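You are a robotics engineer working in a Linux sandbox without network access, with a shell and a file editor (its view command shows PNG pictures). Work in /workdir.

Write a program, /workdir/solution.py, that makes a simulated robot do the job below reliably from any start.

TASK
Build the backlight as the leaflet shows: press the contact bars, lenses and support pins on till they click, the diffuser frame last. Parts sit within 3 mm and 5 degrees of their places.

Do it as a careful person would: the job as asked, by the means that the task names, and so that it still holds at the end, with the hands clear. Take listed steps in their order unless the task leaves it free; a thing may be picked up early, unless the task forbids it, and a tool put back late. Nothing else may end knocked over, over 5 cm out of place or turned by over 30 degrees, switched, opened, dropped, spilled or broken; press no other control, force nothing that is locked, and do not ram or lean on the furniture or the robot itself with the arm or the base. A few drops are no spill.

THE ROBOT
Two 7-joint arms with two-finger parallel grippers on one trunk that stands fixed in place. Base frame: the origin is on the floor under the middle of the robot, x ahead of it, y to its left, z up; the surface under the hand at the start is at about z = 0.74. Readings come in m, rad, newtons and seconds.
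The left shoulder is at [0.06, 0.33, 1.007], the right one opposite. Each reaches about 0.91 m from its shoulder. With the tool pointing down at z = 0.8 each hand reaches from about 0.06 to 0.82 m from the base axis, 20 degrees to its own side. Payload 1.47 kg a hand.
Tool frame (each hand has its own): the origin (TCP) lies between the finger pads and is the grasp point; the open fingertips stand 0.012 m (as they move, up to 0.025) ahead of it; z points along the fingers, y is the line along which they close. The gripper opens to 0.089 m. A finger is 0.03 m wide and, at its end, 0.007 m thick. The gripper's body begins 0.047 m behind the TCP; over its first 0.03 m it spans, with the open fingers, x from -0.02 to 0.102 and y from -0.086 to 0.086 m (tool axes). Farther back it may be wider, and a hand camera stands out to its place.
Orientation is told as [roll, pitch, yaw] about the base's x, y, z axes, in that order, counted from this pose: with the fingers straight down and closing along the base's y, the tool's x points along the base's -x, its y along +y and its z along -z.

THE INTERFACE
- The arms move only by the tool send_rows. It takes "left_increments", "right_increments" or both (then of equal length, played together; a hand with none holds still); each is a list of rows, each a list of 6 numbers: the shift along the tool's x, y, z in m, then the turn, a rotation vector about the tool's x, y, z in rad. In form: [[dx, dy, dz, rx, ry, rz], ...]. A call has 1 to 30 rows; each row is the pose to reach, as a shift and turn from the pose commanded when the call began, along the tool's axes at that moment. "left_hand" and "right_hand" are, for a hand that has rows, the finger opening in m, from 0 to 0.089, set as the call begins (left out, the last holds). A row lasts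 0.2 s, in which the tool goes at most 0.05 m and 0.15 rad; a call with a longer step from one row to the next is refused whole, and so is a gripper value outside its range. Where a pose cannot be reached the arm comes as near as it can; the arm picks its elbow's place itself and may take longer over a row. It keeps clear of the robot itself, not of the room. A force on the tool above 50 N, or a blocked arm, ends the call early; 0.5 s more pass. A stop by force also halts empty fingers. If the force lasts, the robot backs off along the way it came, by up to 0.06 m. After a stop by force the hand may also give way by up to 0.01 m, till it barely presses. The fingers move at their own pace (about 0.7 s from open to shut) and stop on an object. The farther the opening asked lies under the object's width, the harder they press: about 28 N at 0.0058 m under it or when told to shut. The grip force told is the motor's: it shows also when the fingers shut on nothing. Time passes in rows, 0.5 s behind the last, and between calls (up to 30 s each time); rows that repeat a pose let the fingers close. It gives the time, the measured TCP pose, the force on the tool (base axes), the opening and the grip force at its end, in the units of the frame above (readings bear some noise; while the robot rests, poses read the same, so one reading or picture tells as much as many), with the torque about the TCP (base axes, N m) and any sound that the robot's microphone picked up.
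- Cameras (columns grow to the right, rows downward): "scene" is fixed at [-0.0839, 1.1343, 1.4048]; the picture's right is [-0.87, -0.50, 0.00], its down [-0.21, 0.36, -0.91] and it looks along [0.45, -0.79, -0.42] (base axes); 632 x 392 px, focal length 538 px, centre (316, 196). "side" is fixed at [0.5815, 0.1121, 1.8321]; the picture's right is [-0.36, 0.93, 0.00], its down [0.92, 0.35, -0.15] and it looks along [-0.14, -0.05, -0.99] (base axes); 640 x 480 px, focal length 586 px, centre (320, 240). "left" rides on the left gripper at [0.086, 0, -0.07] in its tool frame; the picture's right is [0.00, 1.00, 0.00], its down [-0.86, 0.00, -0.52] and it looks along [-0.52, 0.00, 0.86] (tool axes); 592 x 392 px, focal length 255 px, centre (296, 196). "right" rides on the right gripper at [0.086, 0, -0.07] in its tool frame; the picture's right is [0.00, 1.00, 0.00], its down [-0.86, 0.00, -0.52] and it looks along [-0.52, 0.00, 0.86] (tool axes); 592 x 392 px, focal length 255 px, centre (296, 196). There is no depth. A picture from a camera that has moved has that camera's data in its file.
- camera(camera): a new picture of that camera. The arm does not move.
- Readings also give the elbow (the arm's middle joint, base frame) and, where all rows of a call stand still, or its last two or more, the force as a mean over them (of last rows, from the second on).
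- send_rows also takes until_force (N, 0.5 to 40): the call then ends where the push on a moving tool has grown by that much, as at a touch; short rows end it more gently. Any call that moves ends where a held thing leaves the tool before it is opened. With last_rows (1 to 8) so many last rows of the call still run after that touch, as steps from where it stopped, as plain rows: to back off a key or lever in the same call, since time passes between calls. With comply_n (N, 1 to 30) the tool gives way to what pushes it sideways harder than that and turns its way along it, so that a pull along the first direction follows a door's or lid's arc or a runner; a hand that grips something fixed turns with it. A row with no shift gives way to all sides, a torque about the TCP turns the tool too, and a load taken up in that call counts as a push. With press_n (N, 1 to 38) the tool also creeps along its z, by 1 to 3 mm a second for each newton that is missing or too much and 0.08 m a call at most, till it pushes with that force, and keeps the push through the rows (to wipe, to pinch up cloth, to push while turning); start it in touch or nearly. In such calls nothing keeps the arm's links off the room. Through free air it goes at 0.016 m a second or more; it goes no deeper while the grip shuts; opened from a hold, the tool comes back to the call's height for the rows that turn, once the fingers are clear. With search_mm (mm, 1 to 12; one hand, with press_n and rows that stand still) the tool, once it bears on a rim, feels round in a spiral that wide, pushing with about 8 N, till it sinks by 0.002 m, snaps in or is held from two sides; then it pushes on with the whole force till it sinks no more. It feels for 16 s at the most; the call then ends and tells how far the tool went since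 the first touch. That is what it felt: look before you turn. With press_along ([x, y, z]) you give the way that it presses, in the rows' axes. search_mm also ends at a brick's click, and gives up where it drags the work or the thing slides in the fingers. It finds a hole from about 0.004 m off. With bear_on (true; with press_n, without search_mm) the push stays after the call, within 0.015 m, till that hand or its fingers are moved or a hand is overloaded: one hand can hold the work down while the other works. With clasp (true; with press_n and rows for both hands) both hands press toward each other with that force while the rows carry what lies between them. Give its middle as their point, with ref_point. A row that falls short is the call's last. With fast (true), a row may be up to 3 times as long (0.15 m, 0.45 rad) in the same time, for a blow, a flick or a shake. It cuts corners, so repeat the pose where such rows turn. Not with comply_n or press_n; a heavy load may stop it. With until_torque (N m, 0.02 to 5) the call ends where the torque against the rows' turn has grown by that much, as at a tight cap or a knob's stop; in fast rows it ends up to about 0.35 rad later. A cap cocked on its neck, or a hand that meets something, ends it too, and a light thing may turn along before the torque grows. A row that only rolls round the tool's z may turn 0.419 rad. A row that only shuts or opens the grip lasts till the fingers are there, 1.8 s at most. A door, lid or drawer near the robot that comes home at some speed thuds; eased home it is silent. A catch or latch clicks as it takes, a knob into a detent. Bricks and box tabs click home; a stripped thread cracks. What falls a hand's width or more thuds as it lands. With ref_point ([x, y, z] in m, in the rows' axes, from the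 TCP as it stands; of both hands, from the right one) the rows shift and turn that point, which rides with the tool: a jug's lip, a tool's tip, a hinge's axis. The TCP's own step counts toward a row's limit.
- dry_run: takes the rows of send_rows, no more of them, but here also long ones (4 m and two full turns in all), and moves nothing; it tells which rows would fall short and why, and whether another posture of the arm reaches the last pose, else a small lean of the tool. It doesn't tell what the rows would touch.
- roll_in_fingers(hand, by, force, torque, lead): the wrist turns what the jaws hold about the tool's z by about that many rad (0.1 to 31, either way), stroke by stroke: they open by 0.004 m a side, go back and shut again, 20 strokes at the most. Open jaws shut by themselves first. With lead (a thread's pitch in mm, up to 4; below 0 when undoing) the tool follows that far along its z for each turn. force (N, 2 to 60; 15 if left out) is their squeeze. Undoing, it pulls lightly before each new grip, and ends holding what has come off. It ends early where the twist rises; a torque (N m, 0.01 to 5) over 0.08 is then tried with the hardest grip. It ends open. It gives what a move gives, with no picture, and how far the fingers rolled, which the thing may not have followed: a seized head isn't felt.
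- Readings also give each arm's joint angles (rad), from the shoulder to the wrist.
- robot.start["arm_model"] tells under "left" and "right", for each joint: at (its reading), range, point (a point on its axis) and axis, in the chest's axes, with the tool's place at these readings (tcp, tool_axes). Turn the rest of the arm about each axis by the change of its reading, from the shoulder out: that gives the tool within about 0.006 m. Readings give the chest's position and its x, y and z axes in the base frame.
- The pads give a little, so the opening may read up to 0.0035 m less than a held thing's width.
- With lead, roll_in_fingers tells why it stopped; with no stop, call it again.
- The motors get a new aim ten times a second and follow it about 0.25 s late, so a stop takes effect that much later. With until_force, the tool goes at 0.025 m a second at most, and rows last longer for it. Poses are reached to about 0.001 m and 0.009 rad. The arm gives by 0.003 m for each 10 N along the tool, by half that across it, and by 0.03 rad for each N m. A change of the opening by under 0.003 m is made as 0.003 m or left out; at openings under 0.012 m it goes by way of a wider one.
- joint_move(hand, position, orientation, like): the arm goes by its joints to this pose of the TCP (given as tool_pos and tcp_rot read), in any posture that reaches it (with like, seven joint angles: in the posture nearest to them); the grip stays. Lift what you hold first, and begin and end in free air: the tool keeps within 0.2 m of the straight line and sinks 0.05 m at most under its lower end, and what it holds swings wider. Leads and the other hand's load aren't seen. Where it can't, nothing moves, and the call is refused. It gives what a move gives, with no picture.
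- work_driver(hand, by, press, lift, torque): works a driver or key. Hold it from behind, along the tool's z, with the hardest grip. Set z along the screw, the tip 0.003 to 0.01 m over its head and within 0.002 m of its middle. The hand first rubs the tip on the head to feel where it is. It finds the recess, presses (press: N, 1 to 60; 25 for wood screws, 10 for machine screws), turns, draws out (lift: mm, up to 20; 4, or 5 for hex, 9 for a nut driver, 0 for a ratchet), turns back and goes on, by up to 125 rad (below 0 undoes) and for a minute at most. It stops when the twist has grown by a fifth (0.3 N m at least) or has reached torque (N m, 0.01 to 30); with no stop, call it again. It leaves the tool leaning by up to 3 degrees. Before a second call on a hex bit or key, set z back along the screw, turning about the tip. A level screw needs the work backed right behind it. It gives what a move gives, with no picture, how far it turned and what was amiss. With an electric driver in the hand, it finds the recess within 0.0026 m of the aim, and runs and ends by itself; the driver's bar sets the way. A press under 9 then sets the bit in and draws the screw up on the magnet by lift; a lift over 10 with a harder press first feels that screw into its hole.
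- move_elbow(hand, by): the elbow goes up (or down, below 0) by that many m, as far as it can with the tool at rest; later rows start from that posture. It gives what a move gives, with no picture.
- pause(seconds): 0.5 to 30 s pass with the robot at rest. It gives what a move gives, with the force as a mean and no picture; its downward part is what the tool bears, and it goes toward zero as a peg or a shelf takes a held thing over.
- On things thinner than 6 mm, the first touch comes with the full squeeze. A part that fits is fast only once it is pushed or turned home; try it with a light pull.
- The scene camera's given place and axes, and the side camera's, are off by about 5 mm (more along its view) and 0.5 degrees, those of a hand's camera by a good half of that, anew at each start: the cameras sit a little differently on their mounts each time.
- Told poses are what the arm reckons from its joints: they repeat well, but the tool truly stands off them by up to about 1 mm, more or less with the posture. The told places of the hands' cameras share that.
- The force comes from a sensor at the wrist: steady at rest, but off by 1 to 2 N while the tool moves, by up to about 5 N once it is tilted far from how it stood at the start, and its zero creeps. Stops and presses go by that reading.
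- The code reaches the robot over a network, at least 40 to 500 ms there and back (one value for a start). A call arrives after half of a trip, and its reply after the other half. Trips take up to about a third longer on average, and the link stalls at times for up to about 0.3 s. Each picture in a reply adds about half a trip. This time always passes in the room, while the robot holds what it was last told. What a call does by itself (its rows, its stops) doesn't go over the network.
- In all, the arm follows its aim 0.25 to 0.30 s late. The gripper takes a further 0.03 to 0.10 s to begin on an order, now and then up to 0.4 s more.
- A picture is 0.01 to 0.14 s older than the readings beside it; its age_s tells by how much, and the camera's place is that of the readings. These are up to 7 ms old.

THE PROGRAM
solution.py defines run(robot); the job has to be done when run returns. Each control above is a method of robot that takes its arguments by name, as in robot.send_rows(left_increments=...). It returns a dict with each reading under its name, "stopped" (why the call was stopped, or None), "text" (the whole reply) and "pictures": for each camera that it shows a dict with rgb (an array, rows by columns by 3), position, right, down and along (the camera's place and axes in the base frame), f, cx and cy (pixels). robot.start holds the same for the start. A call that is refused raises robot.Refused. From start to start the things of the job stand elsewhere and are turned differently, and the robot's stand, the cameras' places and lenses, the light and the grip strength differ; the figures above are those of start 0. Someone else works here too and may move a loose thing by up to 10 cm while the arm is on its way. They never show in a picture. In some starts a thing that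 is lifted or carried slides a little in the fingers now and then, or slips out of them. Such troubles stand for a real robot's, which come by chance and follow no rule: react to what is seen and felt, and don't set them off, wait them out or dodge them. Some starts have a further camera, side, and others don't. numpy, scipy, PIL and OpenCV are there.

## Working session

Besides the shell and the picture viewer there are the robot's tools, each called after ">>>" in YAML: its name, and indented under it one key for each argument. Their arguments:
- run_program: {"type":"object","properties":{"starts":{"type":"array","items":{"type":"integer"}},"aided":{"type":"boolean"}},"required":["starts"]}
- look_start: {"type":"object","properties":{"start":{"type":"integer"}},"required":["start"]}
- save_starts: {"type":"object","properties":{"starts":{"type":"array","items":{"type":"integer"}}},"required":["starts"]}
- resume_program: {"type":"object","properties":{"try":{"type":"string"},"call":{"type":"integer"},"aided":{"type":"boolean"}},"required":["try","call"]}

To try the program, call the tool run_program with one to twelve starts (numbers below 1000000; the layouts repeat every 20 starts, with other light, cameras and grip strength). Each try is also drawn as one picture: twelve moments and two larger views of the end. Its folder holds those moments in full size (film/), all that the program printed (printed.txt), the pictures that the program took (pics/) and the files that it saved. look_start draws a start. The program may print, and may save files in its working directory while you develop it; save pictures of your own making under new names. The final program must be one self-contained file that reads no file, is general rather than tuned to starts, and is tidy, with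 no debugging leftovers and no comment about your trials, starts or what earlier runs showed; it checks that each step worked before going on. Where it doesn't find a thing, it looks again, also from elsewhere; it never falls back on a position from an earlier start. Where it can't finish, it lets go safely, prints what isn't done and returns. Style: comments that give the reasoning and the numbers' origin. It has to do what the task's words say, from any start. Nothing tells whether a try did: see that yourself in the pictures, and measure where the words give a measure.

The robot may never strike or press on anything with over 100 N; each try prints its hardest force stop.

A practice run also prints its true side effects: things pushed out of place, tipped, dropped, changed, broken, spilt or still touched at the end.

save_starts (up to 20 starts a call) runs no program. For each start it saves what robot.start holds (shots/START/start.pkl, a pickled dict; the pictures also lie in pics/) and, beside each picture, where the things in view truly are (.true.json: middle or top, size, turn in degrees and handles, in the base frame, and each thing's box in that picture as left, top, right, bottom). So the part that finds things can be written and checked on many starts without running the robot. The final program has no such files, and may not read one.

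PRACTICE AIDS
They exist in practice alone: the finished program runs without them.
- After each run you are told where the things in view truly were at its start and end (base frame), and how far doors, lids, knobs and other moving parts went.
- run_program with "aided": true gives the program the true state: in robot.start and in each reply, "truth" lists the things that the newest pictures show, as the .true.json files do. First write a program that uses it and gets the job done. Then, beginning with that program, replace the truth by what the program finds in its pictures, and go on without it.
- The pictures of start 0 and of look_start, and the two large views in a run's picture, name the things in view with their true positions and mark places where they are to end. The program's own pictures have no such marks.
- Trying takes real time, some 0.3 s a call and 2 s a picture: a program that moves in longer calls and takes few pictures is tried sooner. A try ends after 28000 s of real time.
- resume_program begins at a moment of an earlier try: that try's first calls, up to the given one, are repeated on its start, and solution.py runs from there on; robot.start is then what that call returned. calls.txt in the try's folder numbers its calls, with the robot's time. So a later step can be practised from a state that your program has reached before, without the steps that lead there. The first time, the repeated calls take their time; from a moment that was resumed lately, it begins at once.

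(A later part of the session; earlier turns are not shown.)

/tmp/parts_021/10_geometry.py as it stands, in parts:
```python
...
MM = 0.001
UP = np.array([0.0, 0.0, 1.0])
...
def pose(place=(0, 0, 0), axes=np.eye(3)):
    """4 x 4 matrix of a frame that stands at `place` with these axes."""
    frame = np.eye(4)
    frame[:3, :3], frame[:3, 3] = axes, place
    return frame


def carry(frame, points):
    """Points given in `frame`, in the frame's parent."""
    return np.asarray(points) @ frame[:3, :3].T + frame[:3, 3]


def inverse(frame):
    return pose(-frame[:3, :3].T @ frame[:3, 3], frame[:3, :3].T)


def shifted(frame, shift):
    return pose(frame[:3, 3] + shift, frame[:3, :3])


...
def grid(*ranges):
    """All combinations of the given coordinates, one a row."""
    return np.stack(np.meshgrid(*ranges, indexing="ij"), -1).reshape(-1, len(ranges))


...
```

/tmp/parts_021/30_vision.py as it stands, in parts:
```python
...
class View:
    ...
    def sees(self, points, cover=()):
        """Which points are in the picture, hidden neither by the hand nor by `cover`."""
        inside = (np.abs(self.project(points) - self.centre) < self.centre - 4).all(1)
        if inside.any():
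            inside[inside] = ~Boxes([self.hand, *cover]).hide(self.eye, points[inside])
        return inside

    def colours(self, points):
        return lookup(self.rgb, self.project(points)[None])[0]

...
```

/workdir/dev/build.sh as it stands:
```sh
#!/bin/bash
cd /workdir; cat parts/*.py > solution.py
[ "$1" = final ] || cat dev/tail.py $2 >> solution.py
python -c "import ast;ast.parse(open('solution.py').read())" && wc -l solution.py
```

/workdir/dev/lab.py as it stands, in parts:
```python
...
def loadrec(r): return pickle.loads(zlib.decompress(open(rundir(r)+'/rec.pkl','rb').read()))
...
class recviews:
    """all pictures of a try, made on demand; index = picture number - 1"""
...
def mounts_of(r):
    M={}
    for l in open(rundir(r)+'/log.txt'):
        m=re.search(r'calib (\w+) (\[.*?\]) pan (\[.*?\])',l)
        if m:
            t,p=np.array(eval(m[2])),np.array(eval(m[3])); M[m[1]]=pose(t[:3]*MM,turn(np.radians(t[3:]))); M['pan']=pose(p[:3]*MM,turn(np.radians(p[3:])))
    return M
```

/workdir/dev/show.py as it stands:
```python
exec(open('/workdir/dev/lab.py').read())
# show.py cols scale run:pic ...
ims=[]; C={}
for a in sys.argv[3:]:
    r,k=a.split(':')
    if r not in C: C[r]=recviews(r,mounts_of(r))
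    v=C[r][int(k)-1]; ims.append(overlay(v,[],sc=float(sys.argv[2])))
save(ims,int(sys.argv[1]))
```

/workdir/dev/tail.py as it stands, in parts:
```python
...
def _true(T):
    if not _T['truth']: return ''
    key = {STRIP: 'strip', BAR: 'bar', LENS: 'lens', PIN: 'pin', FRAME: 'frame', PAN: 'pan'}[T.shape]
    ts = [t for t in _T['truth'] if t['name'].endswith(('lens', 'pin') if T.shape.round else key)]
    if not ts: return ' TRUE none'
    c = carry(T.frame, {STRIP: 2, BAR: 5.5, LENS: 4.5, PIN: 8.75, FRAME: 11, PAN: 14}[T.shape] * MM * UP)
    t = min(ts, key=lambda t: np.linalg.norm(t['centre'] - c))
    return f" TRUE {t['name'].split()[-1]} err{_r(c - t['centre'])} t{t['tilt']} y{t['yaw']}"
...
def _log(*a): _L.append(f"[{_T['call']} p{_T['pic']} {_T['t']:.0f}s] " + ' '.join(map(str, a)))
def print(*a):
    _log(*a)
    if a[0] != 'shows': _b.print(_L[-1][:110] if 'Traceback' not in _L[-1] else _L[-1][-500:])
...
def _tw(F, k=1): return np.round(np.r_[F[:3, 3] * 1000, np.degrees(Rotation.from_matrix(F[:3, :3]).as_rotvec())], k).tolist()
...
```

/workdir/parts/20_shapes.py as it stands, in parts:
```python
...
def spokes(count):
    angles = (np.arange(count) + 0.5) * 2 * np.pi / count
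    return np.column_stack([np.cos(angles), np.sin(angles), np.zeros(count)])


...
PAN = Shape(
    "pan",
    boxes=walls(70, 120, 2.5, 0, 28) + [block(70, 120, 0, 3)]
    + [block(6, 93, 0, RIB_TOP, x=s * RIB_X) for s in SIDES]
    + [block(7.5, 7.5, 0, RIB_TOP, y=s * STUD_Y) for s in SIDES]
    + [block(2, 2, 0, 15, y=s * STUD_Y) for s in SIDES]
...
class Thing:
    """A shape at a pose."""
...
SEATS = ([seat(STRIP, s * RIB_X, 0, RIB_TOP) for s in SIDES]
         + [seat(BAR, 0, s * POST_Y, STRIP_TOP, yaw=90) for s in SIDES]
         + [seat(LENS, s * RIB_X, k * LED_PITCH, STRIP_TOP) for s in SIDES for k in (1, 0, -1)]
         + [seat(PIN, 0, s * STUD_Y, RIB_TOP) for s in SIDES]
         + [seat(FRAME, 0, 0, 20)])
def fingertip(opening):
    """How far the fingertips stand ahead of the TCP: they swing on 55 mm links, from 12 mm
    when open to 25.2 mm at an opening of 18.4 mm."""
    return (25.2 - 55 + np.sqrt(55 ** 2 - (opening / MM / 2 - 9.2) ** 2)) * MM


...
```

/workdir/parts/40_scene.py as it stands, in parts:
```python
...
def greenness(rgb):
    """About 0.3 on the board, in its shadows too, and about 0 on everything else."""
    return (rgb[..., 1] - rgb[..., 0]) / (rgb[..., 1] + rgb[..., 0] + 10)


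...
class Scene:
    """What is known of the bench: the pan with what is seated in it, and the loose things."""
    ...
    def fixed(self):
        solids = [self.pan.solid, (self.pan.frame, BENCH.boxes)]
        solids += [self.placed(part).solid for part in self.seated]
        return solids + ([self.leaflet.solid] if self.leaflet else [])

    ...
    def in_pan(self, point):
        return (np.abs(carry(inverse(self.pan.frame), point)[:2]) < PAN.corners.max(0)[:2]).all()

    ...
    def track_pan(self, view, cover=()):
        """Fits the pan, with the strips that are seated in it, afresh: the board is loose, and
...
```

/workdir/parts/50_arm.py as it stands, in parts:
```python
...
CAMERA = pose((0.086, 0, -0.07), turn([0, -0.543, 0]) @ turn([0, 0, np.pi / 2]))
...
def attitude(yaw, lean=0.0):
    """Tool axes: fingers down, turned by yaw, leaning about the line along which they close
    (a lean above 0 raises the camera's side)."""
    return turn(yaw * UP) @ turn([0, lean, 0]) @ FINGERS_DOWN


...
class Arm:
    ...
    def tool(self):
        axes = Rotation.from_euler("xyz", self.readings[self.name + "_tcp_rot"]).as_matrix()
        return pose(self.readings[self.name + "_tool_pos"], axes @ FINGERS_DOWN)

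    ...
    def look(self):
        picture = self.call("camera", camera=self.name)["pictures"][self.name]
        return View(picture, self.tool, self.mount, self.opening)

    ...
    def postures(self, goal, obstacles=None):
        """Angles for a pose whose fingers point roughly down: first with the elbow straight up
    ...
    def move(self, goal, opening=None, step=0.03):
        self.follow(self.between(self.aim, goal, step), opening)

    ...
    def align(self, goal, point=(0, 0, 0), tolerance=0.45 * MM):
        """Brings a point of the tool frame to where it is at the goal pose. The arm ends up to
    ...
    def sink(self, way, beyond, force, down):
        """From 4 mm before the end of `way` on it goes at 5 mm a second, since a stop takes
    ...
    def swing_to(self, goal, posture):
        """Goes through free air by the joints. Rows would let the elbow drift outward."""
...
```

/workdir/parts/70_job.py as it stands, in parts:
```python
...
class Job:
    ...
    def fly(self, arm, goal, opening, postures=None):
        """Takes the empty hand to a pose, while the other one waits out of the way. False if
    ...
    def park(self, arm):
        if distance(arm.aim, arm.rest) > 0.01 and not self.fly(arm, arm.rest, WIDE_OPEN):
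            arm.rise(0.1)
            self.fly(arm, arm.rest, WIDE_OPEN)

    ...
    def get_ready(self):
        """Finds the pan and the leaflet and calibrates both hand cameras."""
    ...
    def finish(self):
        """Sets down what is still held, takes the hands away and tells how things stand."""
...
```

```bash
cd /workdir; for s in 141; do echo == $s; grep -v "look_over\|lower from\|held s\|refit True\|shows" runs/022_start$s/log.txt | awk '/DROP/{f=1} f' | sed 's/ the commanded pose.*one//' | cut -c1-150 | head -90; done
```

```text
== 141
[187 p34 398s] DROP lens [457.9, 11.4, 796.7] t0 h29.9 rel [-15.0, 5.0, 46.0]
[189 p34 402s] Setback dropped on purpose
[207 p39 438s] confirm lens [507.7, 66.4, 766.8] t0 h0.0 -> None  TRUE lens err[51.7, 53.4, 4.8] t33 y-70.0
[215 p41 455s] confirm lens [456.9, 10.0, 763.5] t72 h-61.2 -> None  TRUE lens err[0.9, -3.0, 1.5] t33 y-70.0
[223 p43 473s] confirm lens [448.3, -49.8, 766.9] t180 h180.0 -> None  TRUE lens err[-7.7, -62.8, 4.9] t33 y-70.0
[231 p45 490s] confirm pin [509.2, -0.8, 766.9] t0 h0.0 -> None  TRUE lens err[53.2, -13.8, 9.1] t33 y-70.0
[239 p47 509s] confirm lens [509.4, -59.3, 772.4] t69 h177.0 -> None  TRUE lens err[53.4, -72.3, 10.4] t33 y-70.0
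[247 p49 525s] confirm pin [437.9, -35.8, 766.8] t0 h0.0 -> None  TRUE lens err[-18.1, -48.8, 9.0] t33 y-70.0
[255 p51 542s] confirm pin [420.3, -98.3, 760.2] t90 h39.2 -> None  TRUE lens err[71.6, 56.4, 6.2] t0 y115.0
[263 p53 559s] confirm lens [437.6, -56.1, 766.8] t180 h180.0 -> None  TRUE lens err[-18.4, -69.1, 4.8] t33 y-70.0
[271 p55 576s] confirm pin [503.5, -36.7, 766.8] t0 h0.0 -> None  TRUE lens err[47.5, -49.7, 9.1] t33 y-70.0
[279 p57 596s] confirm lens [441.5, 69.5, 766.8] t0 h0.0 -> None  TRUE lens err[-14.5, 56.5, 4.8] t33 y-70.0
[287 p59 613s] confirm lens [448.6, 9.9, 758.0] t0 h0.0 -> lens [455.9, 11.7, 763.5] t17 h-103.2 s0.62  TRUE lens err[-0.1, -1.3, 1.5] t33 y-70.0
[295 p61 631s] confirm lens [455.9, 11.7, 763.5] t17 h-103.2 -> lens [457.2, 12.0, 763.6] t45 h-6.6 s0.62  TRUE lens err[1.2, -1.0, 1.6] t33 y-70.0
[299 p61 644s]   plan right relay [-1, 4, 32] open27 grip [456.0, 12.0, 790.0] yaw-187 lean32 release [312.0, 5.0, 786.0] yaw-90 lean32
[304 p62 653s]   picked [-17.5, 0.0, 23.7, -140.8, 1.0, -111.3] w 0.0179
[308 p62 664s]     send_rows  touch [312.5, 5.2, 784.7] [0.2, -0.3, 0.9]
[318 p64 683s] confirm lens [312.5, 6.0, 758.6] t45 h89.8 -> lens [313.3, 2.7, 755.7] t0 h0.0 s0.70  TRUE lens err[1.3, -0.3, 1.7] t0 y30.0
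[322 p64 694s]   plan right seat [0, 0] open27 grip [313.0, 3.0, 777.0] yaw-90 lean0 release [505.0, 54.0, 789.0] yaw-105 lean0
[325 p65 700s]     send_rows  touch [312.9, 2.4, 775.8] [0.1, -0.5, 0.7]
[328 p65 705s]   picked [-0.0, -0.0, 26.4, 127.2, 127.3, 0.0] w 0.0176
[332 p66 713s]     send_rows  touch [506.8, 53.8, 791.2] [-0.1, 0.0, 1.2]
[333 p66 716s]     send_rows {'press_n': 21} heard: snap [506.7, 53.5, 789.6] [-1.3, -1.5, 20.3]
[337 p66 724s] SEATED lens [506.7, 53.7, 767.7] t0 h-0.1  TRUE lens err[1.7, -1.3, -17.3] t0 y15.0
[345 p68 737s] confirm lens [352.9, -154.1, 754.3] t0 h0.0 -> lens [352.8, -152.3, 755.5] t0 h0.0 s0.70  TRUE lens err[0.8, -0.3, 1.5] t0 y115.0
[349 p68 751s]   plan right seat [0, 0] open27 grip [353.0, -152.0, 777.0] yaw90 lean0 release [507.0, 6.0, 790.0] yaw90 lean0
[352 p69 757s]     send_rows  touch [352.6, -151.9, 775.9] [-0.3, 0.2, 0.8]
[355 p69 763s]   picked [0.2, 0.0, 26.0, 127.2, -127.4, -0.0] w 0.0179
[356 p69 765s] DROP lens [416.5, -55.4, 797.7] t0 h0.2 rel [-57.0, -61.0, 46.0]
[358 p69 770s] Setback dropped on purpose
[373 p73 796s] confirm pin [419.3, -57.0, 758.8] t0 h0.0 -> lens [419.6, -55.8, 759.5] t0 h0.0 s0.82  TRUE lens err[0.6, -0.8, 1.5] t0 y115.0
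[381 p75 813s] confirm lens [419.6, -55.8, 759.5] t0 h0.0 -> lens [419.6, -55.7, 759.5] t0 h0.0 s0.83  TRUE lens err[0.6, -0.7, 1.5] t0 y115.0
[381 p75 813s]   plan None
[381 p75 813s]   drag lens [419.6, -55.7, 759.5] t0 h0.0 rel [-54.0, -62.0, 8.0]
[390 p75 834s]     send_rows  touch [419.5, -50.1, 788.4] [0.0, 0.0, 1.3]
[392 p75 838s]   dragged to lens [419.0, -42.0, 759.5] t0 h0.0
[392 p75 838s] Setback no grip fits the lens where it lies
[400 p77 850s] confirm lens [419.0, -42.0, 759.5] t0 h0.0 -> lens [419.2, -48.3, 759.4] t0 h0.0 s0.65  TRUE lens err[1.2, -0.3, 1.4] t0 y115.0
[404 p77 860s]   plan right seat [-11, 20] open23 grip [421.0, -48.0, 785.0] yaw-180 lean20 release [508.0, 6.0, 793.0] yaw-180 lean20
[411 p78 870s]     send_rows  touch [419.5, -48.0, 789.2] [0.1, -0.1, 0.8]
[412 p78 872s] Setback the fingers met something 4 mm too soon
[420 p80 884s] confirm lens [418.2, -48.1, 759.5] t0 h0.0 -> lens [419.4, -48.3, 759.6] t0 h0.0 s0.69  TRUE lens err[1.4, -0.3, 1.6] t0 y115.0
[424 p80 895s]   plan right seat [-11, 20] open23 grip [421.0, -48.0, 785.0] yaw-180 lean20 release [508.0, 6.0, 793.0] yaw-180 lean20
[427 p81 900s]     send_rows  touch [420.4, -47.8, 789.7] [-0.1, 0.2, 0.9]
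[428 p81 902s] Setback the fingers met something 5 mm too soon
[436 p83 915s] confirm lens [418.2, -47.9, 759.6] t0 h0.0 -> lens [419.3, -48.2, 759.4] t0 h0.0 s0.65  TRUE lens err[1.3, -0.2, 1.4] t0 y115.0
[440 p83 926s]   plan right seat [-11, 20] open23 grip [421.0, -48.0, 785.0] yaw-180 lean20 release [508.0, 6.0, 793.0] yaw-180 lean20
[447 p84 936s]     send_rows  touch [420.8, -47.4, 789.8] [-0.8, 0.1, 0.8]
[448 p84 938s]     send_rows  touch [420.8, -47.3, 789.7] [-0.6, -0.1, 1.1]
[449 p84 940s] Setback the fingers met something 5 mm too soon
[457 p86 953s] confirm lens [418.8, -47.7, 759.5] t0 h0.0 -> lens [419.4, -48.1, 759.6] t0 h0.0 s0.68  TRUE lens err[1.4, -0.1, 1.6] t0 y115.0
[461 p86 964s]   plan right seat [-11, 20] open23 grip [421.0, -48.0, 785.0] yaw-180 lean20 release [508.0, 6.0, 793.0] yaw-180 lean20
[464 p87 969s]     send_rows  touch [421.1, -47.8, 790.1] [-0.3, 0.6, 0.7]
[465 p87 971s] Setback the fingers met something 5 mm too soon
[473 p89 983s] confirm lens [418.7, -48.2, 759.6] t0 h0.0 -> lens [419.5, -48.1, 759.8] t0 h0.0 s0.68  TRUE lens err[1.5, -0.1, 1.8] t0 y115.0
[477 p89 995s]   plan right seat [-11, 20] open23 grip [421.0, -48.0, 785.0] yaw-180 lean20 release [508.0, 6.0, 793.0] yaw-180 lean20
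[480 p90 1000s]     send_rows  touch [420.7, -47.9, 790.1] [-1.1, 0.2, 0.7]
[481 p90 1002s] Setback the fingers met something 5 mm too soon
[489 p92 1014s] confirm lens [418.8, -47.9, 759.9] t0 h0.0 -> lens [419.4, -48.1, 759.5] t0 h0.0 s0.68  TRUE lens err[0.4, -0.1, 1.5] t0 y115.0
[493 p92 1025s]   plan right seat [-11, 20] open23 grip [421.0, -48.0, 785.0] yaw-180 lean20 release [508.0, 6.0, 793.0] yaw-180 lean20
[498 p93 1033s]     send_rows  touch [421.0, -47.7, 790.0] [-0.3, 0.3, 1.1]
[499 p93 1035s] Setback the fingers met something 5 mm too soon
[507 p95 1047s] confirm lens [418.8, -47.9, 759.6] t0 h0.0 -> lens [419.2, -48.3, 759.6] t0 h0.0 s0.70  TRUE lens err[0.2, -0.3, 1.6] t0 y115.0
[511 p95 1058s]   plan right seat [-11, 20] open23 grip [421.0, -48.0, 785.0] yaw-180 lean20 release [508.0, 6.0, 793.0] yaw-180 lean20
[518 p96 1068s]     send_rows  touch [419.7, -47.5, 789.3] [-0.4, -0.1, 0.7]
[519 p96 1070s] Setback the fingers met something 4 mm too soon
[527 p98 1083s] confirm lens [418.6, -47.8, 759.6] t0 h0.0 -> lens [419.4, -48.2, 759.7] t0 h0.0 s0.71  TRUE lens err[0.4, -0.2, 1.7] t0 y115.0
[531 p98 1094s]   plan right seat [-11, 20] open23 grip [421.0, -48.0, 785.0] yaw-180 lean20 release [508.0, 6.0, 793.0] yaw-180 lean20
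[538 p99 1104s]     send_rows  touch [420.7, -48.0, 789.8] [-0.5, -0.3, 0.8]
[539 p99 1106s] Setback the fingers met something 5 mm too soon
[539 p99 1106s] GiveUp rounds
[547 p101 1119s] confirm lens [418.7, -48.1, 759.7] t0 h0.0 -> lens [419.3, -48.1, 759.6] t0 h0.0 s0.71  TRUE lens err[0.3, -0.1, 1.6] t0 y115.0
[551 p101 1130s]   plan right seat [-11, 20] open23 grip [421.0, -48.0, 785.0] yaw-180 lean20 release [508.0, -42.0, 793.0] yaw-180 lean20
[558 p102 1140s]     send_rows  touch [420.6, -47.4, 789.7] [-0.6, 0.3, 0.7]
[559 p102 1142s] Setback the fingers met something 5 mm too soon
[567 p104 1154s] confirm lens [418.7, -48.2, 759.6] t0 h0.0 -> lens [419.4, -48.3, 759.8] t0 h0.0 s0.67  TRUE lens err[0.4, -0.3, 1.8] t0 y115.0
[571 p104 1165s]   plan right seat [-11, 20] open23 grip [421.0, -48.0, 785.0] yaw-180 lean20 release [508.0, -42.0, 793.0] yaw-180 lean20
[574 p105 1170s]     send_rows  touch [420.3, -47.9, 789.7] [-0.1, 0.3, 0.6]
[575 p105 1172s] Setback the fingers met something 5 mm too soon
[583 p107 1185s] confirm lens [418.7, -48.1, 759.9] t0 h0.0 -> lens [419.5, -48.0, 759.9] t0 h0.0 s0.69  TRUE lens err[0.5, 0.0, 1.9] t0 y115.0
[587 p107 1196s]   plan right seat [-11, 20] open23 grip [421.0, -48.0, 785.0] yaw-180 lean20 release [508.0, -42.0, 793.0] yaw-180 lean20
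[590 p108 1201s]     send_rows  touch [420.0, -47.4, 789.6] [-0.7, 0.1, 0.6]
[591 p108 1203s] Setback the fingers met something 4 mm too soon
[599 p110 1216s] confirm lens [418.9, -47.8, 759.9] t0 h0.0 -> lens [419.3, -48.0, 759.5] t0 h0.0 s0.68  TRUE lens err[0.3, 0.0, 1.5] t0 y115.0
[603 p110 1227s]   plan right seat [-11, 20] open23 grip [421.0, -48.0, 785.0] yaw-180 lean20 release [508.0, -42.0, 793.0] yaw-180 lean20
[606 p111 1232s]     send_rows  touch [420.8, -47.6, 790.2] [-0.5, 0.6, 0.9]
[607 p111 1234s]     send_rows  touch [420.6, -47.6, 790.1] [-0.7, 0.3, 1.0]
[608 p111 1236s] Setback the fingers met something 5 mm too soon
[616 p113 1249s] confirm lens [419.0, -47.9, 759.6] t0 h0.0 -> lens [419.5, -48.3, 759.6] t0 h0.0 s0.66  TRUE lens err[0.5, -0.3, 1.6] t0 y115.0
[620 p113 1260s]   plan right seat [-11, 20] open23 grip [421.0, -48.0, 785.0] yaw-180 lean20 release [508.0, -42.0, 793.0] yaw-180 lean20
```

```bash
cd /workdir; cat dev/calls.py | head -20; python dev/calls.py 022_start141 420 429 | cut -c1-260; grep -E "calib|held s" runs/022_start141/log.txt | sed 's/.*pan \[/pan [/' | cut -c1-90; python dev/show.py 2 1.5 022_start141:81 022_start141:80
```

```text
exec(open('/workdir/dev/lab.py').read())
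L=loadrec(sys.argv[1]); a,b=int(sys.argv[2]),int(sys.argv[3]); n=0; ref=0
for name,args,rep in L[1:]:
    if not isinstance(rep,str): n+=1; ref=0
    else: ref+=1
    if a<=n<=b and (ref<3 or ref%10==0):
        h='left' if 'left_increments' in args or args.get('hand')=='left' or args.get('camera')=='left' else 'right'
        A={k:(len(v) if k.endswith('increments') else np.round(v,3).tolist() if isinstance(v,(list,float)) else v) for k,v in args.items()}
        print(n,name,A,'->',rep if isinstance(rep,str) else [np.round(rep.get(h+k,0),3).tolist() for k in ('_tool_pos','_tcp_rot','_joint angles','_force','_grip_width')]+[rep['stopped']])
420 camera {'camera': 'right'} -> [0, 0, 0, 0, 0, None]
421 send_rows {'right_increments': 3} -> [[0.418, -0.04, 0.862], [-0.002, -0.004, 1.573], [0.733, 0.112, -0.052, 2.234, 0.01, 0.791, 2.243], [-0.2, 0.4, 0.7], 0.088, None]
422 joint_move {'hand': 'right', 'position': [0.421, -0.048, 0.861], 'orientation': [0.0, 0.349, 3.14], 'like': [0.678, -0.006, 0.03, 2.468, -0.52, 0.465, 1.153]} -> [[0.421, -0.048, 0.861], [0.003, 0.349, -3.14], [0.712, -0.005, -0.002, 2.466, -0.524, 0.468, 
423 send_rows {'right_increments': 4, 'right_hand': 0.023} -> [[0.421, -0.048, 0.825], [0.004, 0.347, 3.142], [0.703, 0.089, -0.016, 2.475, -0.637, 0.377, 1.262], [0.0, 0.3, 0.0], 0.022, None]
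424 dry_run {'right_increments': 13} -> [0, 0, 0, 0, 0, None]
425 camera {'camera': 'right'} -> [0, 0, 0, 0, 0, None]
426 send_rows {'right_increments': 2} -> [[0.42, -0.048, 0.81], [0.004, 0.347, 3.142], [0.71, 0.133, -0.028, 2.473, -0.7, 0.34, 1.323], [-0.3, -0.2, 0.5], 0.022, None]
427 send_rows {'until_force': 3.0, 'right_increments': 13} -> [[0.42, -0.048, 0.79], [0.004, 0.347, 3.142], [0.723, 0.194, -0.056, 2.463, -0.784, 0.293, 1.403], [-0.1, 0.2, 0.9], 0.022, "stopped in row 8 (right hand): the force on the tool changed by as much a
428 send_rows {'right_increments': 4} -> [[0.42, -0.048, 0.83], [0.004, 0.347, 3.142], [0.698, 0.075, -0.003, 2.475, -0.623, 0.389, 1.253], [0.2, 0.1, 0.2], 0.022, None]
429 send_rows {'right_increments': 2} -> [[0.42, -0.048, 0.861], [0.004, 0.349, 3.142], [0.696, -0.005, 0.016, 2.466, -0.524, 0.469, 1.157], [0.1, 0.1, 0.2], 0.022, None]
pan [474.0, 4.5, 751.1, 0.0, 0.0, -0.1]  TRUE pan err[1.0, -0.5, 1.1] t0 y-90.0
pan [472.8, 5.0, 749.9, 0.0, 0.0, 0.0]  TRUE pan err[-0.2, 0.0, -0.1] t0 y-90.0
pan [472.7, 5.3, 750.1, 0.0, 0.0, -0.1]
pan [472.8, 4.9, 749.9, 0.0, 0.0, -0.1]
pan [473.5, 4.7, 750.2, 0.0, 0.0, -0.0]
pan [472.4, 6.0, 750.4, 0.0, 0.0, 0.0]
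pan [473.6, 5.8, 751.2, 0.0, 0.0, -0.1]
[707 p129 1429s] cpu {'t': 1429, 'calibrate': 7, 'take_in': 163, 'get_ready': 26, 'confirm
```

View /workdir/pics/m.png

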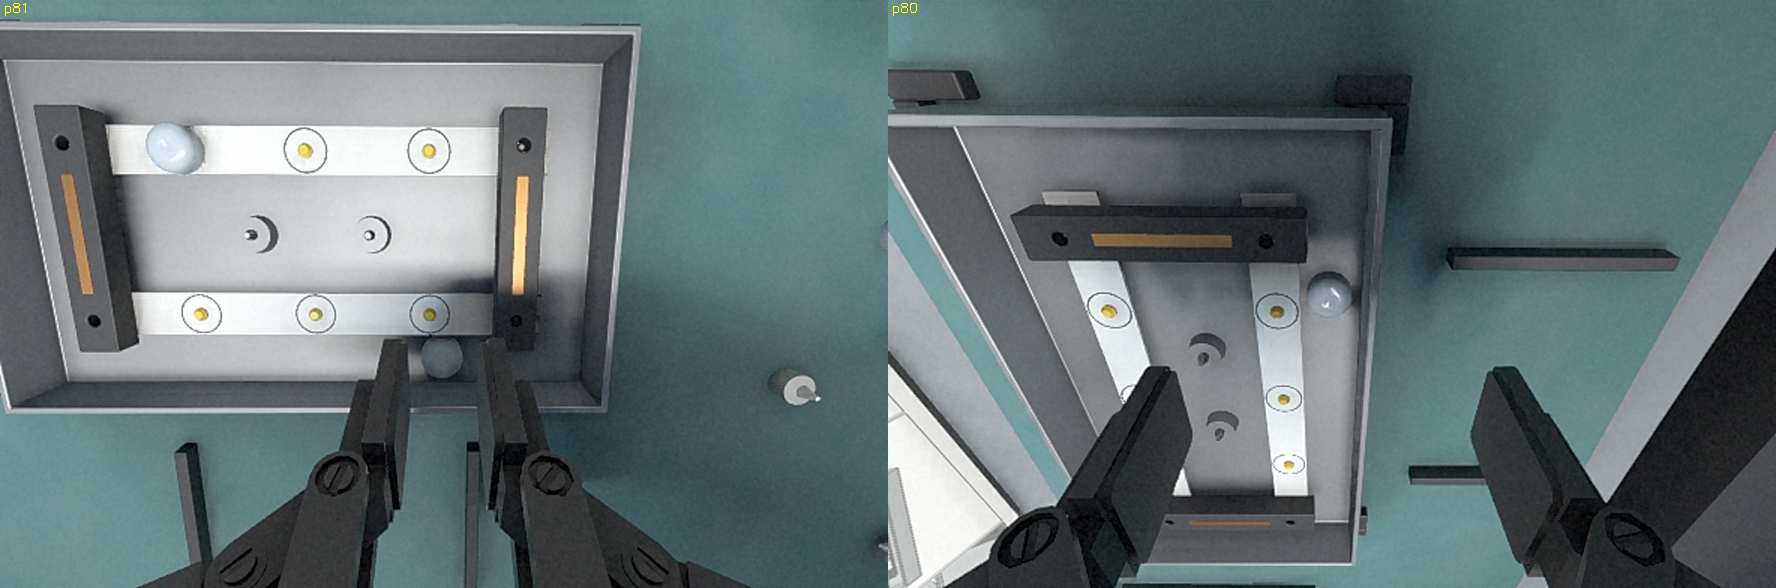

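```bash
cd /workdir; grep -v "look_over\|lower from\|held s\|refit True\|shows\|-> None\|on purpose" runs/022_start146/log.txt | awk '/DROP/{f=1} f' | sed 's/ the commanded pose.*one//; s/confirm.*->/->/' | cut -c1-135 | head -75;  grep -E "calib|held s" runs/022_start146/log.txt | sed 's/.*pan \[/pan [/' | cut -c1-90
```

```text
[169 p30 330s] DROP lens [565.0, -206.1, 797.3] t0 h15.2 rel [-57.0, -62.0, 47.0]
[183 p33 357s] -> pin [713.6, -439.6, 757.3] t90 h-161.9 s0.74  TRUE pin err[-0.4, 0.0, 0.3] t90 y-71.0
[191 p35 372s] -> lens [566.5, -206.1, 758.7] t0 h0.0 s0.68  TRUE lens err[-0.5, -0.1, 0.7] t0 y164.0
[199 p37 388s] -> lens [566.6, -206.2, 758.8] t0 h0.0 s0.67  TRUE lens err[-0.4, -0.2, 0.8] t0 y164.0
[199 p37 388s]   plan None
[199 p37 388s]   drag lens [566.6, -206.2, 758.8] t0 h0.0 rel [-56.0, -62.0, 8.0]
[204 p37 403s]     send_rows  touch [566.5, -201.0, 794.4] [-0.3, -0.2, 0.4]
[205 p37 404s]     send_rows  touch [566.6, -201.0, 794.4] [-0.2, -0.2, 0.4]
[206 p37 406s]   dragged to lens [566.6, -206.2, 758.8] t0 h0.0
[206 p37 406s] Setback no grip fits the lens where it lies
[214 p39 418s] -> lens [678.3, -454.4, 755.2] t0 h0.0 s0.81  TRUE lens err[0.3, 0.6, 1.2] t0 y-90.0
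[218 p39 427s]   plan right seat [0, 0] open27 grip [678.0, -454.0, 777.0] yaw-240 lean0 release [655.0, -96.0, 789.0] yaw-195 lean0
[221 p40 433s]     send_rows  touch [678.2, -454.1, 775.1] [-0.7, -0.3, 0.6]
[224 p40 438s]   picked [0.2, 0.0, 26.0, 156.0, -89.8, 0.0] w 0.0175
[229 p41 449s]     send_rows  touch [655.7, -97.0, 789.0] [-0.2, -0.3, 0.1]
[230 p41 452s]     send_rows {'press_n': 21} heard: snap [655.1, -96.9, 787.6] [-1.9, -1.1, 20.8]
[234 p41 459s] SEATED lens [655.1, -97.2, 766.8] t0 h-0.0  TRUE lens err[0.1, -1.2, -20.2] t0 y-45.0
[242 p43 471s] -> lens [751.4, -524.8, 745.1] t0 h0.0 s0.78  TRUE lens err[0.4, 0.2, 1.1] t0 y-76.0
[246 p43 480s]   plan right seat [-11, 6] open27 grip [760.0, -527.0, 768.0] yaw-195 lean6 release [663.0, -143.0, 790.0] yaw-165 lean6
[249 p44 486s]     send_rows  touch [759.5, -526.7, 766.7] [-0.1, -0.3, 0.5]
[252 p44 491s]   picked [-10.9, -0.0, 25.9, -177.4, 23.4, -9.3] w 0.0175
[253 p44 494s] DROP lens [626.4, -249.9, 796.9] t0 h30.0 rel [4.0, -105.0, 47.0]
[267 p47 519s] -> lens [752.3, -460.1, 744.9] t0 h0.0 s0.67  TRUE lens err[0.3, 0.9, 0.9] t0 y-32.0
[275 p49 534s] -> lens [752.3, -460.3, 744.9] t0 h0.0 s0.68  TRUE lens err[0.3, 0.7, 0.9] t0 y-32.0
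[279 p49 544s]   plan right seat [-11, 6] open27 grip [761.0, -460.0, 768.0] yaw-180 lean6 release [663.0, -143.0, 790.0] yaw-165 lean6
[282 p50 549s]     send_rows  touch [760.8, -460.5, 766.4] [0.2, 0.1, 0.6]
[285 p50 554s]   picked [-11.5, -0.0, 26.5, -179.8, 0.1, -9.4] w 0.0175
[293 p51 568s]     send_rows  touch [663.8, -142.1, 790.4] [-0.2, 0.2, 0.5]
[294 p51 570s]     send_rows {'press_n': 21} heard: snap [664.1, -142.1, 789.1] [-1.9, -0.9, 20.4]
[298 p51 578s] SEATED lens [654.6, -145.1, 766.5] t0 h0.1  TRUE lens err[-0.4, -0.1, -20.5] t0 y-18.0
[306 p53 589s] -> lens [623.2, -399.3, 755.0] t0 h0.0 s0.78  TRUE lens err[0.2, 0.7, 1.0] t0 y-90.0
[310 p53 598s]   plan right seat [0, 0] open27 grip [623.0, -399.0, 777.0] yaw-90 lean0 release [655.0, -193.0, 788.0] yaw-75 lean0
[313 p54 604s]     send_rows  touch [623.4, -399.6, 775.2] [-0.2, 0.0, 0.5]
[316 p54 608s]   picked [0.3, 0.0, 26.5, 127.1, 127.4, 0.0] w 0.018
[317 p54 611s] DROP lens [607.9, -140.4, 796.3] t0 h15.0 rel [-14.0, 5.0, 46.0]
[331 p57 635s] -> lens [608.3, -140.7, 758.7] t0 h0.0 s0.70  TRUE lens err[0.3, 0.3, 0.7] t0 y-75.0
[339 p59 652s] -> lens [607.9, -140.7, 758.5] t0 h0.0 s0.78  TRUE lens err[-0.1, 0.3, 0.5] t0 y-75.0
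[343 p59 663s]   plan right seat [11, -20] open27 grip [606.0, -141.0, 784.0] yaw-180 lean-20 release [653.0, -193.0, 792.0] yaw-195 le
[346 p60 668s]     send_rows  touch [606.4, -140.5, 785.2] [0.0, 0.4, 1.9]
[348 p60 672s]   picked [12.3, 0.0, 29.3, -177.2, -0.2, 31.3] w 0.0175
[356 p61 682s]     send_rows  touch [654.1, -192.7, 794.5] [-0.7, 0.4, 2.0]
[357 p61 685s]     send_rows {'press_n': 21} heard: snap [653.7, -192.7, 792.9] [-3.3, -0.2, 21.2]
[361 p61 692s] SEATED lens [655.1, -192.9, 766.6] t0 h0.2  TRUE lens err[0.1, 1.1, -19.4] t0 y-90.0
[369 p63 704s] -> lens [623.2, -344.5, 754.7] t0 h0.0 s0.73  TRUE lens err[0.2, 0.5, 0.7] t0 y-90.0
[373 p63 713s]   plan right seat [0, 0] open27 grip [623.0, -344.0, 776.0] yaw-270 lean0 release [589.0, -97.0, 788.0] yaw-240 lean0
[376 p64 718s]     send_rows  touch [623.2, -344.8, 775.1] [0.1, 0.2, 0.5]
[379 p64 723s]   picked [-0.3, -0.0, 25.8, 127.5, -127.1, 0.0] w 0.018
[380 p64 725s] DROP lens [635.7, -207.1, 797.0] t0 h29.9 rel [14.0, -62.0, 47.0]
[394 p67 750s] -> lens [635.7, -207.2, 757.8] t0 h0.0 s0.66  TRUE lens err[-0.3, -0.2, -0.2] t0 y-60.0
[402 p69 765s] -> lens [635.8, -207.2, 757.9] t0 h0.0 s0.67  TRUE lens err[-0.2, -0.2, -0.1] t0 y-60.0
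[402 p69 765s]   plan None
[402 p69 765s]   drag lens [635.8, -207.2, 757.9] t0 h0.0 rel [14.0, -62.0, 8.0]
[407 p69 779s]     send_rows  touch [625.6, -207.2, 789.2] [0.0, 0.3, 0.7]
[409 p69 783s]   dragged to lens [623.5, -192.9, 757.9] t0 h0.0
[409 p69 783s] Setback no grip fits the lens where it lies
[417 p71 793s] -> lens [630.1, -199.6, 758.8] t0 h0.0 s0.71  TRUE lens err[0.1, 0.4, 0.8] t0 y-58.0
[421 p71 804s]   plan right seat [4, 0] open23 grip [626.0, -200.0, 780.0] yaw-180 lean0 release [585.0, -98.0, 788.0] yaw-165 lean0
[427 p72 812s]     send_rows  touch [626.0, -199.9, 790.0] [0.1, -0.1, 0.8]
[428 p72 813s]     send_rows  touch [626.2, -199.9, 790.0] [-0.1, 0.2, 0.9]
[429 p72 815s] Setback the fingers met something 12 mm too soon
[437 p74 826s] -> lens [630.0, -199.5, 758.3] t0 h0.0 s0.68  TRUE lens err[-0.0, 0.5, 0.3] t0 y-58.0
[441 p74 836s]   plan right seat [4, 0] open23 grip [626.0, -200.0, 780.0] yaw-180 lean0 release [585.0, -98.0, 788.0] yaw-165 lean0
[444 p75 840s]     send_rows  touch [625.7, -199.2, 790.2] [0.0, -0.1, 0.6]
[445 p75 842s]     send_rows  touch [625.8, -199.1, 790.2] [0.3, 0.1, 0.5]
[446 p75 844s] Setback the fingers met something 12 mm too soon
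[454 p77 854s] -> lens [630.1, -199.3, 758.2] t0 h0.0 s0.65  TRUE lens err[0.1, 0.7, 0.2] t0 y-58.0
[458 p77 865s]   plan right seat [4, 0] open23 grip [626.0, -199.0, 780.0] yaw-180 lean0 release [585.0, -98.0, 788.0] yaw-165 lean0
[465 p78 874s]     send_rows  touch [625.6, -198.9, 790.2] [-0.1, 0.1, 0.3]
[466 p78 875s]     send_rows  touch [625.8, -199.1, 790.2] [-0.1, 0.5, 0.0]
[467 p78 877s] Setback the fingers met something 12 mm too soon
[475 p80 888s] -> lens [630.0, -199.2, 758.1] t0 h0.0 s0.63  TRUE lens err[0.0, 0.8, 0.1] t0 y-58.0
[479 p80 898s]   plan right seat [4, 0] open23 grip [626.0, -199.0, 780.0] yaw-180 lean0 release [585.0, -98.0, 788.0] yaw-165 lean0
[482 p81 902s]     send_rows  touch [626.0, -199.3, 790.2] [0.0, 0.2, 0.3]
[483 p81 904s]     send_rows  touch [626.1, -199.3, 790.2] [-0.3, 0.1, 0.3]
[484 p81 906s] Setback the fingers met something 12 mm too soon
pan [623.1, -144.3, 749.9, 0.0, 0.0, 0.1]  TRUE pan err[0.1, 0.7, -0.1] t0 y-90.0
pan [623.9, -144.6, 749.0, 0.0, 0.0, 0.0]  TRUE pan err[0.9, 0.4, -1.0] t0 y-90.0
pan [622.6, -144.3, 750.2, 0.0, 0.0, 0.1]
pan [623.0, -143.8, 750.3, 0.0, 0.0, 0.1]
pan [623.1, -144.5, 750.3, 0.0, 0.0, 0.2]
pan [622.3, -144.2, 750.7, 0.0, 0.0, 0.1]
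pan [622.0, -145.1, 750.3, 0.0, 0.0, -0.0]
pan [621.6, -145.2, 750.0, 0.0, 0.0, 0.1]
pan [622.0, -145.0, 750.1, 0.0, 0.0, 0.2]
[735 p123 1329s] cpu {'t': 1329, 'calibrate': 7, 'take_in': 150, 'get_ready': 25, 'confirm
```

```bash
cd /workdir; cat > dev/d3.py <<'E'
def _run(robot):
    job = Job(robot); job.get_ready(); S = job.scene; arm, other = job.arms
    def probe(tag, x, y, yaw, opening, top=28, depth=26):
        at = pose(S.at(x, y, top + 4) + fingertip(opening) * UP, attitude(np.radians(yaw)))
        arm.move(shifted(at, 0.004 * UP)); arm.align(at, tolerance=0.3 * MM)
        hit = arm.sink(0, (depth + 4) * MM, 2, -UP)
        p = carry(inverse(S.pan.frame), arm.tool[:3, 3]) / MM
        print(tag, np.round(p[:2], 1), 'h', round(top - p[2] + fingertip(opening) / MM, 1), hit, round(arm.opening * 1000, 1))
        arm.move(shifted(at, 0.004 * UP), step=0.012)
    job.fly(arm, pose(S.at(-80, -20, 80), attitude(np.radians(-90))), 0)
    S.track_pan(arm.look()); _log('pan', _tw(S.pan.frame), _true(S.pan))
    for d in (4, 6, 7, 8, 9, 10, 11, 12, 13, 14, 16, 18, 20): probe(f'thick {d}', -70 - d, -20, -90, 0)
    for e in (13, 11, 9, 7, 5, 2): probe(f'over {e}', -70 - 9.5, -120 - e, -90, 0, depth=18)
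    job.fly(arm, pose(S.at(-90, -20, 80), attitude(np.radians(-180))), 0)
    for d in (13, 14, 15, 16, 17): probe(f'wide {d}', -70 - d, -20, -180, 0)
    job.fly(arm, pose(S.at(-100, -20, 120), attitude(np.radians(-180))), 0.022)
    for yaw, lean in ((0, 55), (-90, 55)):
        target = arm.tool[:3, 3]
        axes = attitude(np.radians(yaw), np.radians(lean)); cam = pose(axes=axes) @ CAMERA
        goal = pose(target - 0.15 * cam[:3, 2] - cam[:3, 3], axes)
        for posture in other.postures(goal):
            if other.swing_to(goal, posture): other.look(); job.park(other); break
    job.finish()
E
dev/build.sh dev "dev/d3.py"
```

```text
2456 solution.py
```

>>> run_program:
  starts: [142]
  aided: true

```text
start 142: the program ran to its end; ended at 394 s after 202 calls; force stops 0; side effects: none; picture: runs/023_start142/film.png
truly, at the start (base frame, m): led strip middle [0.356, -0.045, 0.761], turned -90.0 degrees; led strip middle [0.404, -0.045, 0.761], turned -90.0 degrees; led lens middle [0.523, -0.245, 0.754], turned -90.0 degrees; led lens middle [0.523, -0.3, 0.754], turned -90.0 degrees; led lens middle [0.724, -0.373, 0.744], turned 62.0 degrees; led lens middle [0.377, -0.177, 0.754], turned 36.0 degrees; led lens middle [0.337, -0.286, 0.754], turned -161.0 degrees; led lens middle [0.578, -0.355, 0.754], turned -90.0 degrees; support pin middle [0.453, -0.26, 0.759], turned -90.0 degrees; contact bar middle [0.38, 0.275, 0.755], turned -90.0 degrees; support pin middle [0.605, -0.457, 0.747], turned 60.0 degrees; contact bar middle [0.35, 0.163, 0.755], turned -90.0 degrees; diffuser frame middle [0.533, 0.243, 0.761], turned -90.0 degrees; backlight work board middle [0.478, -0.025, 0.766], turned -90.0 degrees;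 backlight pan middle [0.523, -0.045, 0.764], turned -90.0 degrees; backlight leaflet middle [0.778, -0.017, 0.873], turned -88.0 degrees
truly, at the end (base frame, m): led strip middle [0.356, -0.045, 0.761], turned -90.0 degrees; led strip middle [0.404, -0.045, 0.761], turned -90.0 degrees; led lens middle [0.523, -0.245, 0.754], turned -90.0 degrees; led lens middle [0.523, -0.3, 0.754], turned -90.0 degrees; led lens middle [0.724, -0.373, 0.744], turned 62.0 degrees; led lens middle [0.377, -0.177, 0.754], turned 36.0 degrees; led lens middle [0.337, -0.286, 0.754], turned -161.0 degrees; led lens middle [0.578, -0.355, 0.754], turned -90.0 degrees; support pin middle [0.453, -0.26, 0.759], turned -90.0 degrees; contact bar middle [0.38, 0.275, 0.755], turned -90.0 degrees; support pin middle [0.605, -0.457, 0.747], turned 60.0 degrees; contact bar middle [0.35, 0.163, 0.755], turned -90.0 degrees; diffuser frame middle [0.533, 0.243, 0.761], turned -90.0 degrees
[39 p10 103s] thick 4 [-74.  -19.5] h 0.2 True 0.0
[47 p10 114s] thick 6 [-75.9 -20. ] h 0.6 True 0.0
[55 p10 126s] thick 7 [-77.2 -19.7] h 7.1 True 0.0
[63 p10 138s] thick 8 [-77.6 -20.3] h 7.9 True 0.0
[71 p10 151s] thick 9 [-78.6 -19.9] h 8.0 True 0.0
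[79 p10 164s] thick 10 [-80.  -19.7] h 8.0 True 0.0
[83 p10 172s] thick 11 [-80.3 -19.7] h 7.9 True 0.0
[91 p10 184s] thick 12 [-82.5 -19.3] h 7.8 True 0.0
[99 p10 197s] thick 13 [-82.7 -20.4] h 7.6 True 0.0
[107 p10 209s] thick 14 [-83.6 -19.3] h 8.3 True 0.0
[116 p10 226s] thick 16 [-86.7 -20.2] h 25.5 False 0.0
[125 p10 243s] thick 18 [-87.5 -20.4] h 26.1 False 0.0
[131 p10 257s] thick 20 [-89.8 -19.6] h 25.4 False 0.0
[135 p10 267s] over 13 [ -78.9 -132.9] h 17.7 False 0.0
[139 p10 277s] over 11 [ -79.1 -131. ] h 17.7 False 0.0
[143 p10 287s] over 9 [ -79.2 -128.4] h 17.6 False 0.0
[147 p10 296s] over 7 [ -79.3 -126.9] h 11.7 True 0.0
[155 p10 309s] over 5 [ -79.  -124.7] h 9.2 True 0.0
[159 p10 318s] over 2 [ -79.2 -122.1] h 8.3 True 0.0
[166 p10 330s] wide 13 [-82.8 -19.9] h -0.0 True 0.0
[174 p10 341s] wide 14 [-83.8 -19.3] h -0.0 True 0.0
[178 p10 347s] wide 15 [-85.  -19.9] h -0.1 True 0.0
[187 p10 364s] wide 16 [-86.2 -19.3] h 25.6 False 0.0
[196 p10 381s] wide 17 [-86.9 -20.1] h 25.7 False 0.0
[202 p10 393s] Not fitted: 2 x LED strip, 2 x contact bar, 6 x lens, 2 x support pin, 1 x diffuser frame.
```

```bash
cd /workdir; python - <<'E'
exec(open('/workdir/dev/lab.py').read())
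V=recviews('023_start142',mounts_of('023_start142')); print(len(V))
R=loadrec('023_start142')
E
ls runs/023_start142/film | head -20; tail -5 runs/023_start142/log.txt | cut -c1-200
```

```text
10
00_0s.png
01_20s.png
02_48s.png
03_97s.png
04_115s.png
05_138s.png
06_163s.png
07_197s.png
08_234s.png
09_296s.png
10_349s.png
11_394s.png
[178 p10 347s] wide 15 [-85.  -19.9] h -0.1 True 0.0
[187 p10 364s] wide 16 [-86.2 -19.3] h 25.6 False 0.0
[196 p10 381s] wide 17 [-86.9 -20.1] h 25.7 False 0.0
[202 p10 393s] Not fitted: 2 x LED strip, 2 x contact bar, 6 x lens, 2 x support pin, 1 x diffuser frame.
[202 p10 393s] cpu {'t': 393, 'calibrate': 8, 'take_in': 18, 'get_ready': 28} 29
```

```bash
cd /workdir; cat > dev/t36.py <<'E'
exec(open('/workdir/dev/lab.py').read())
# colour of lenses in the pan against the pan
for r in sys.argv[1:]:
    M=mounts_of(r); V=recviews(r,M); S=Scene(); S.pan=Thing(PAN,M['pan']); S.seated=SEATS[:4]; out={}
    for k in range(10,len(V),2):
        v=V[k]
        if not v.truth: continue
        ref=carry(S.pan.frame,grid([-33,33],[-24,24],[12])*MM); ref=ref[v.sees(ref,S.fixed())]
        if not len(ref): continue
        g0=np.median(greenness(v.colours(ref)))
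        for t in v.truth:
            if t['name'] in('led lens','support pin') and S.in_pan(np.array(t['centre'])) and t['centre'][2]<.775:
                P=np.array(t['centre'])+(np.vstack([1.5*spokes(8),4*spokes(12)])+3*UP)*MM
                if v.sees(P,S.fixed()).all(): out.setdefault(t['name'][-4:],[]).append(np.median(greenness(v.colours(P)))-g0)
        P=carry(S.pan.frame,grid([-55,-12,12,55],[-105,-60,-10,30,60,105],[3])*MM); P=P[v.sees(P,S.fixed())]
        P=np.array([p for p in P if all(np.linalg.norm(p-t['centre'])>.03 for t in v.truth if 'pan' not in t['name'] and 'strip' not in t['name'] and 'board' not in t['name'])])
        if len(P): out.setdefault('floor',[]).extend(greenness(v.colours(P))-g0)
        out.setdefault('g0',[]).append(g0)
    print(r,{k:(len(x),np.percentile(x,[2,20,50,80,98]).round(3).tolist()) for k,x in out.items()})
E
python dev/t36.py 022_start141 022_start146 020_start103 020_start109 020_start112 019_start60 019_start62 019_start86
```

```text
022_start141 {'floor': (599, [-0.018, -0.006, 0.001, 0.01, 0.048]), 'g0': (53, [-0.006, 0.003, 0.016, 0.02, 0.033]), 'lens': (64, [0.033, 0.036, 0.045, 0.065, 0.071])}
022_start146 {'floor': (438, [-0.014, -0.007, -0.001, 0.005, 0.051]), 'g0': (50, [0.006, 0.01, 0.013, 0.019, 0.022]), 'lens': (201, [0.021, 0.031, 0.039, 0.062, 0.082])}
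020_start103 {'floor': (162, [-0.015, -0.004, 0.001, 0.009, 0.03]), 'g0': (24, [-0.035, -0.029, -0.024, 0.011, 0.028]), 'lens': (51, [-0.006, 0.012, 0.033, 0.046, 0.07]), ' pin': (8, [-0.015, -0.013, -0.003, 0.016, 0.022])}
020_start109 {'floor': (232, [-0.017, -0.004, 0.004, 0.018, 0.037]), 'g0': (32, [-0.01, 0.0, 0.007, 0.022, 0.077]), 'lens': (50, [-0.011, 0.021, 0.041, 0.055, 0.073]), ' pin': (9, [-0.004, -0.003, 0.005, 0.013, 0.021])}
020_start112 {'floor': (182, [-0.024, -0.009, 0.001, 0.016, 0.039]), 'g0': (34, [-0.012, 0.002, 0.009, 0.018, 0.027]), 'lens': (72, [-0.009, 0.019, 0.037, 0.05, 0.07]), ' pin': (14, [-0.029, -0.01, 0.001, 0.015, 0.027])}
019_start60 {'floor': (167, [-0.042, -0.008, 0.0, 0.013, 0.052]), 'g0': (24, [-0.003, -0.001, 0.013, 0.02, 0.047]), 'lens': (43, [-0.011, 0.027, 0.037, 0.046, 0.072]), ' pin': (8, [-0.0, 0.003, 0.003, 0.012, 0.019])}
019_start62 {'floor': (151, [-0.017, -0.006, 0.0, 0.012, 0.05]), 'g0': (19, [-0.009, 0.003, 0.019, 0.024, 0.034]), 'lens': (37, [-0.013, 0.0, 0.043, 0.048, 0.066]), ' pin': (7, [-0.032, -0.027, 0.006, 0.01, 0.015])}
019_start86 {'floor': (186, [-0.083, -0.006, -0.0, 0.008, 0.038]), 'g0': (21, [0.01, 0.014, 0.02, 0.026, 0.081]), 'lens': (36, [-0.032, 0.027, 0.038, 0.043, 0.056]), ' pin': (8, [-0.007, 0.0, 0.005, 0.017, 0.024])}
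```

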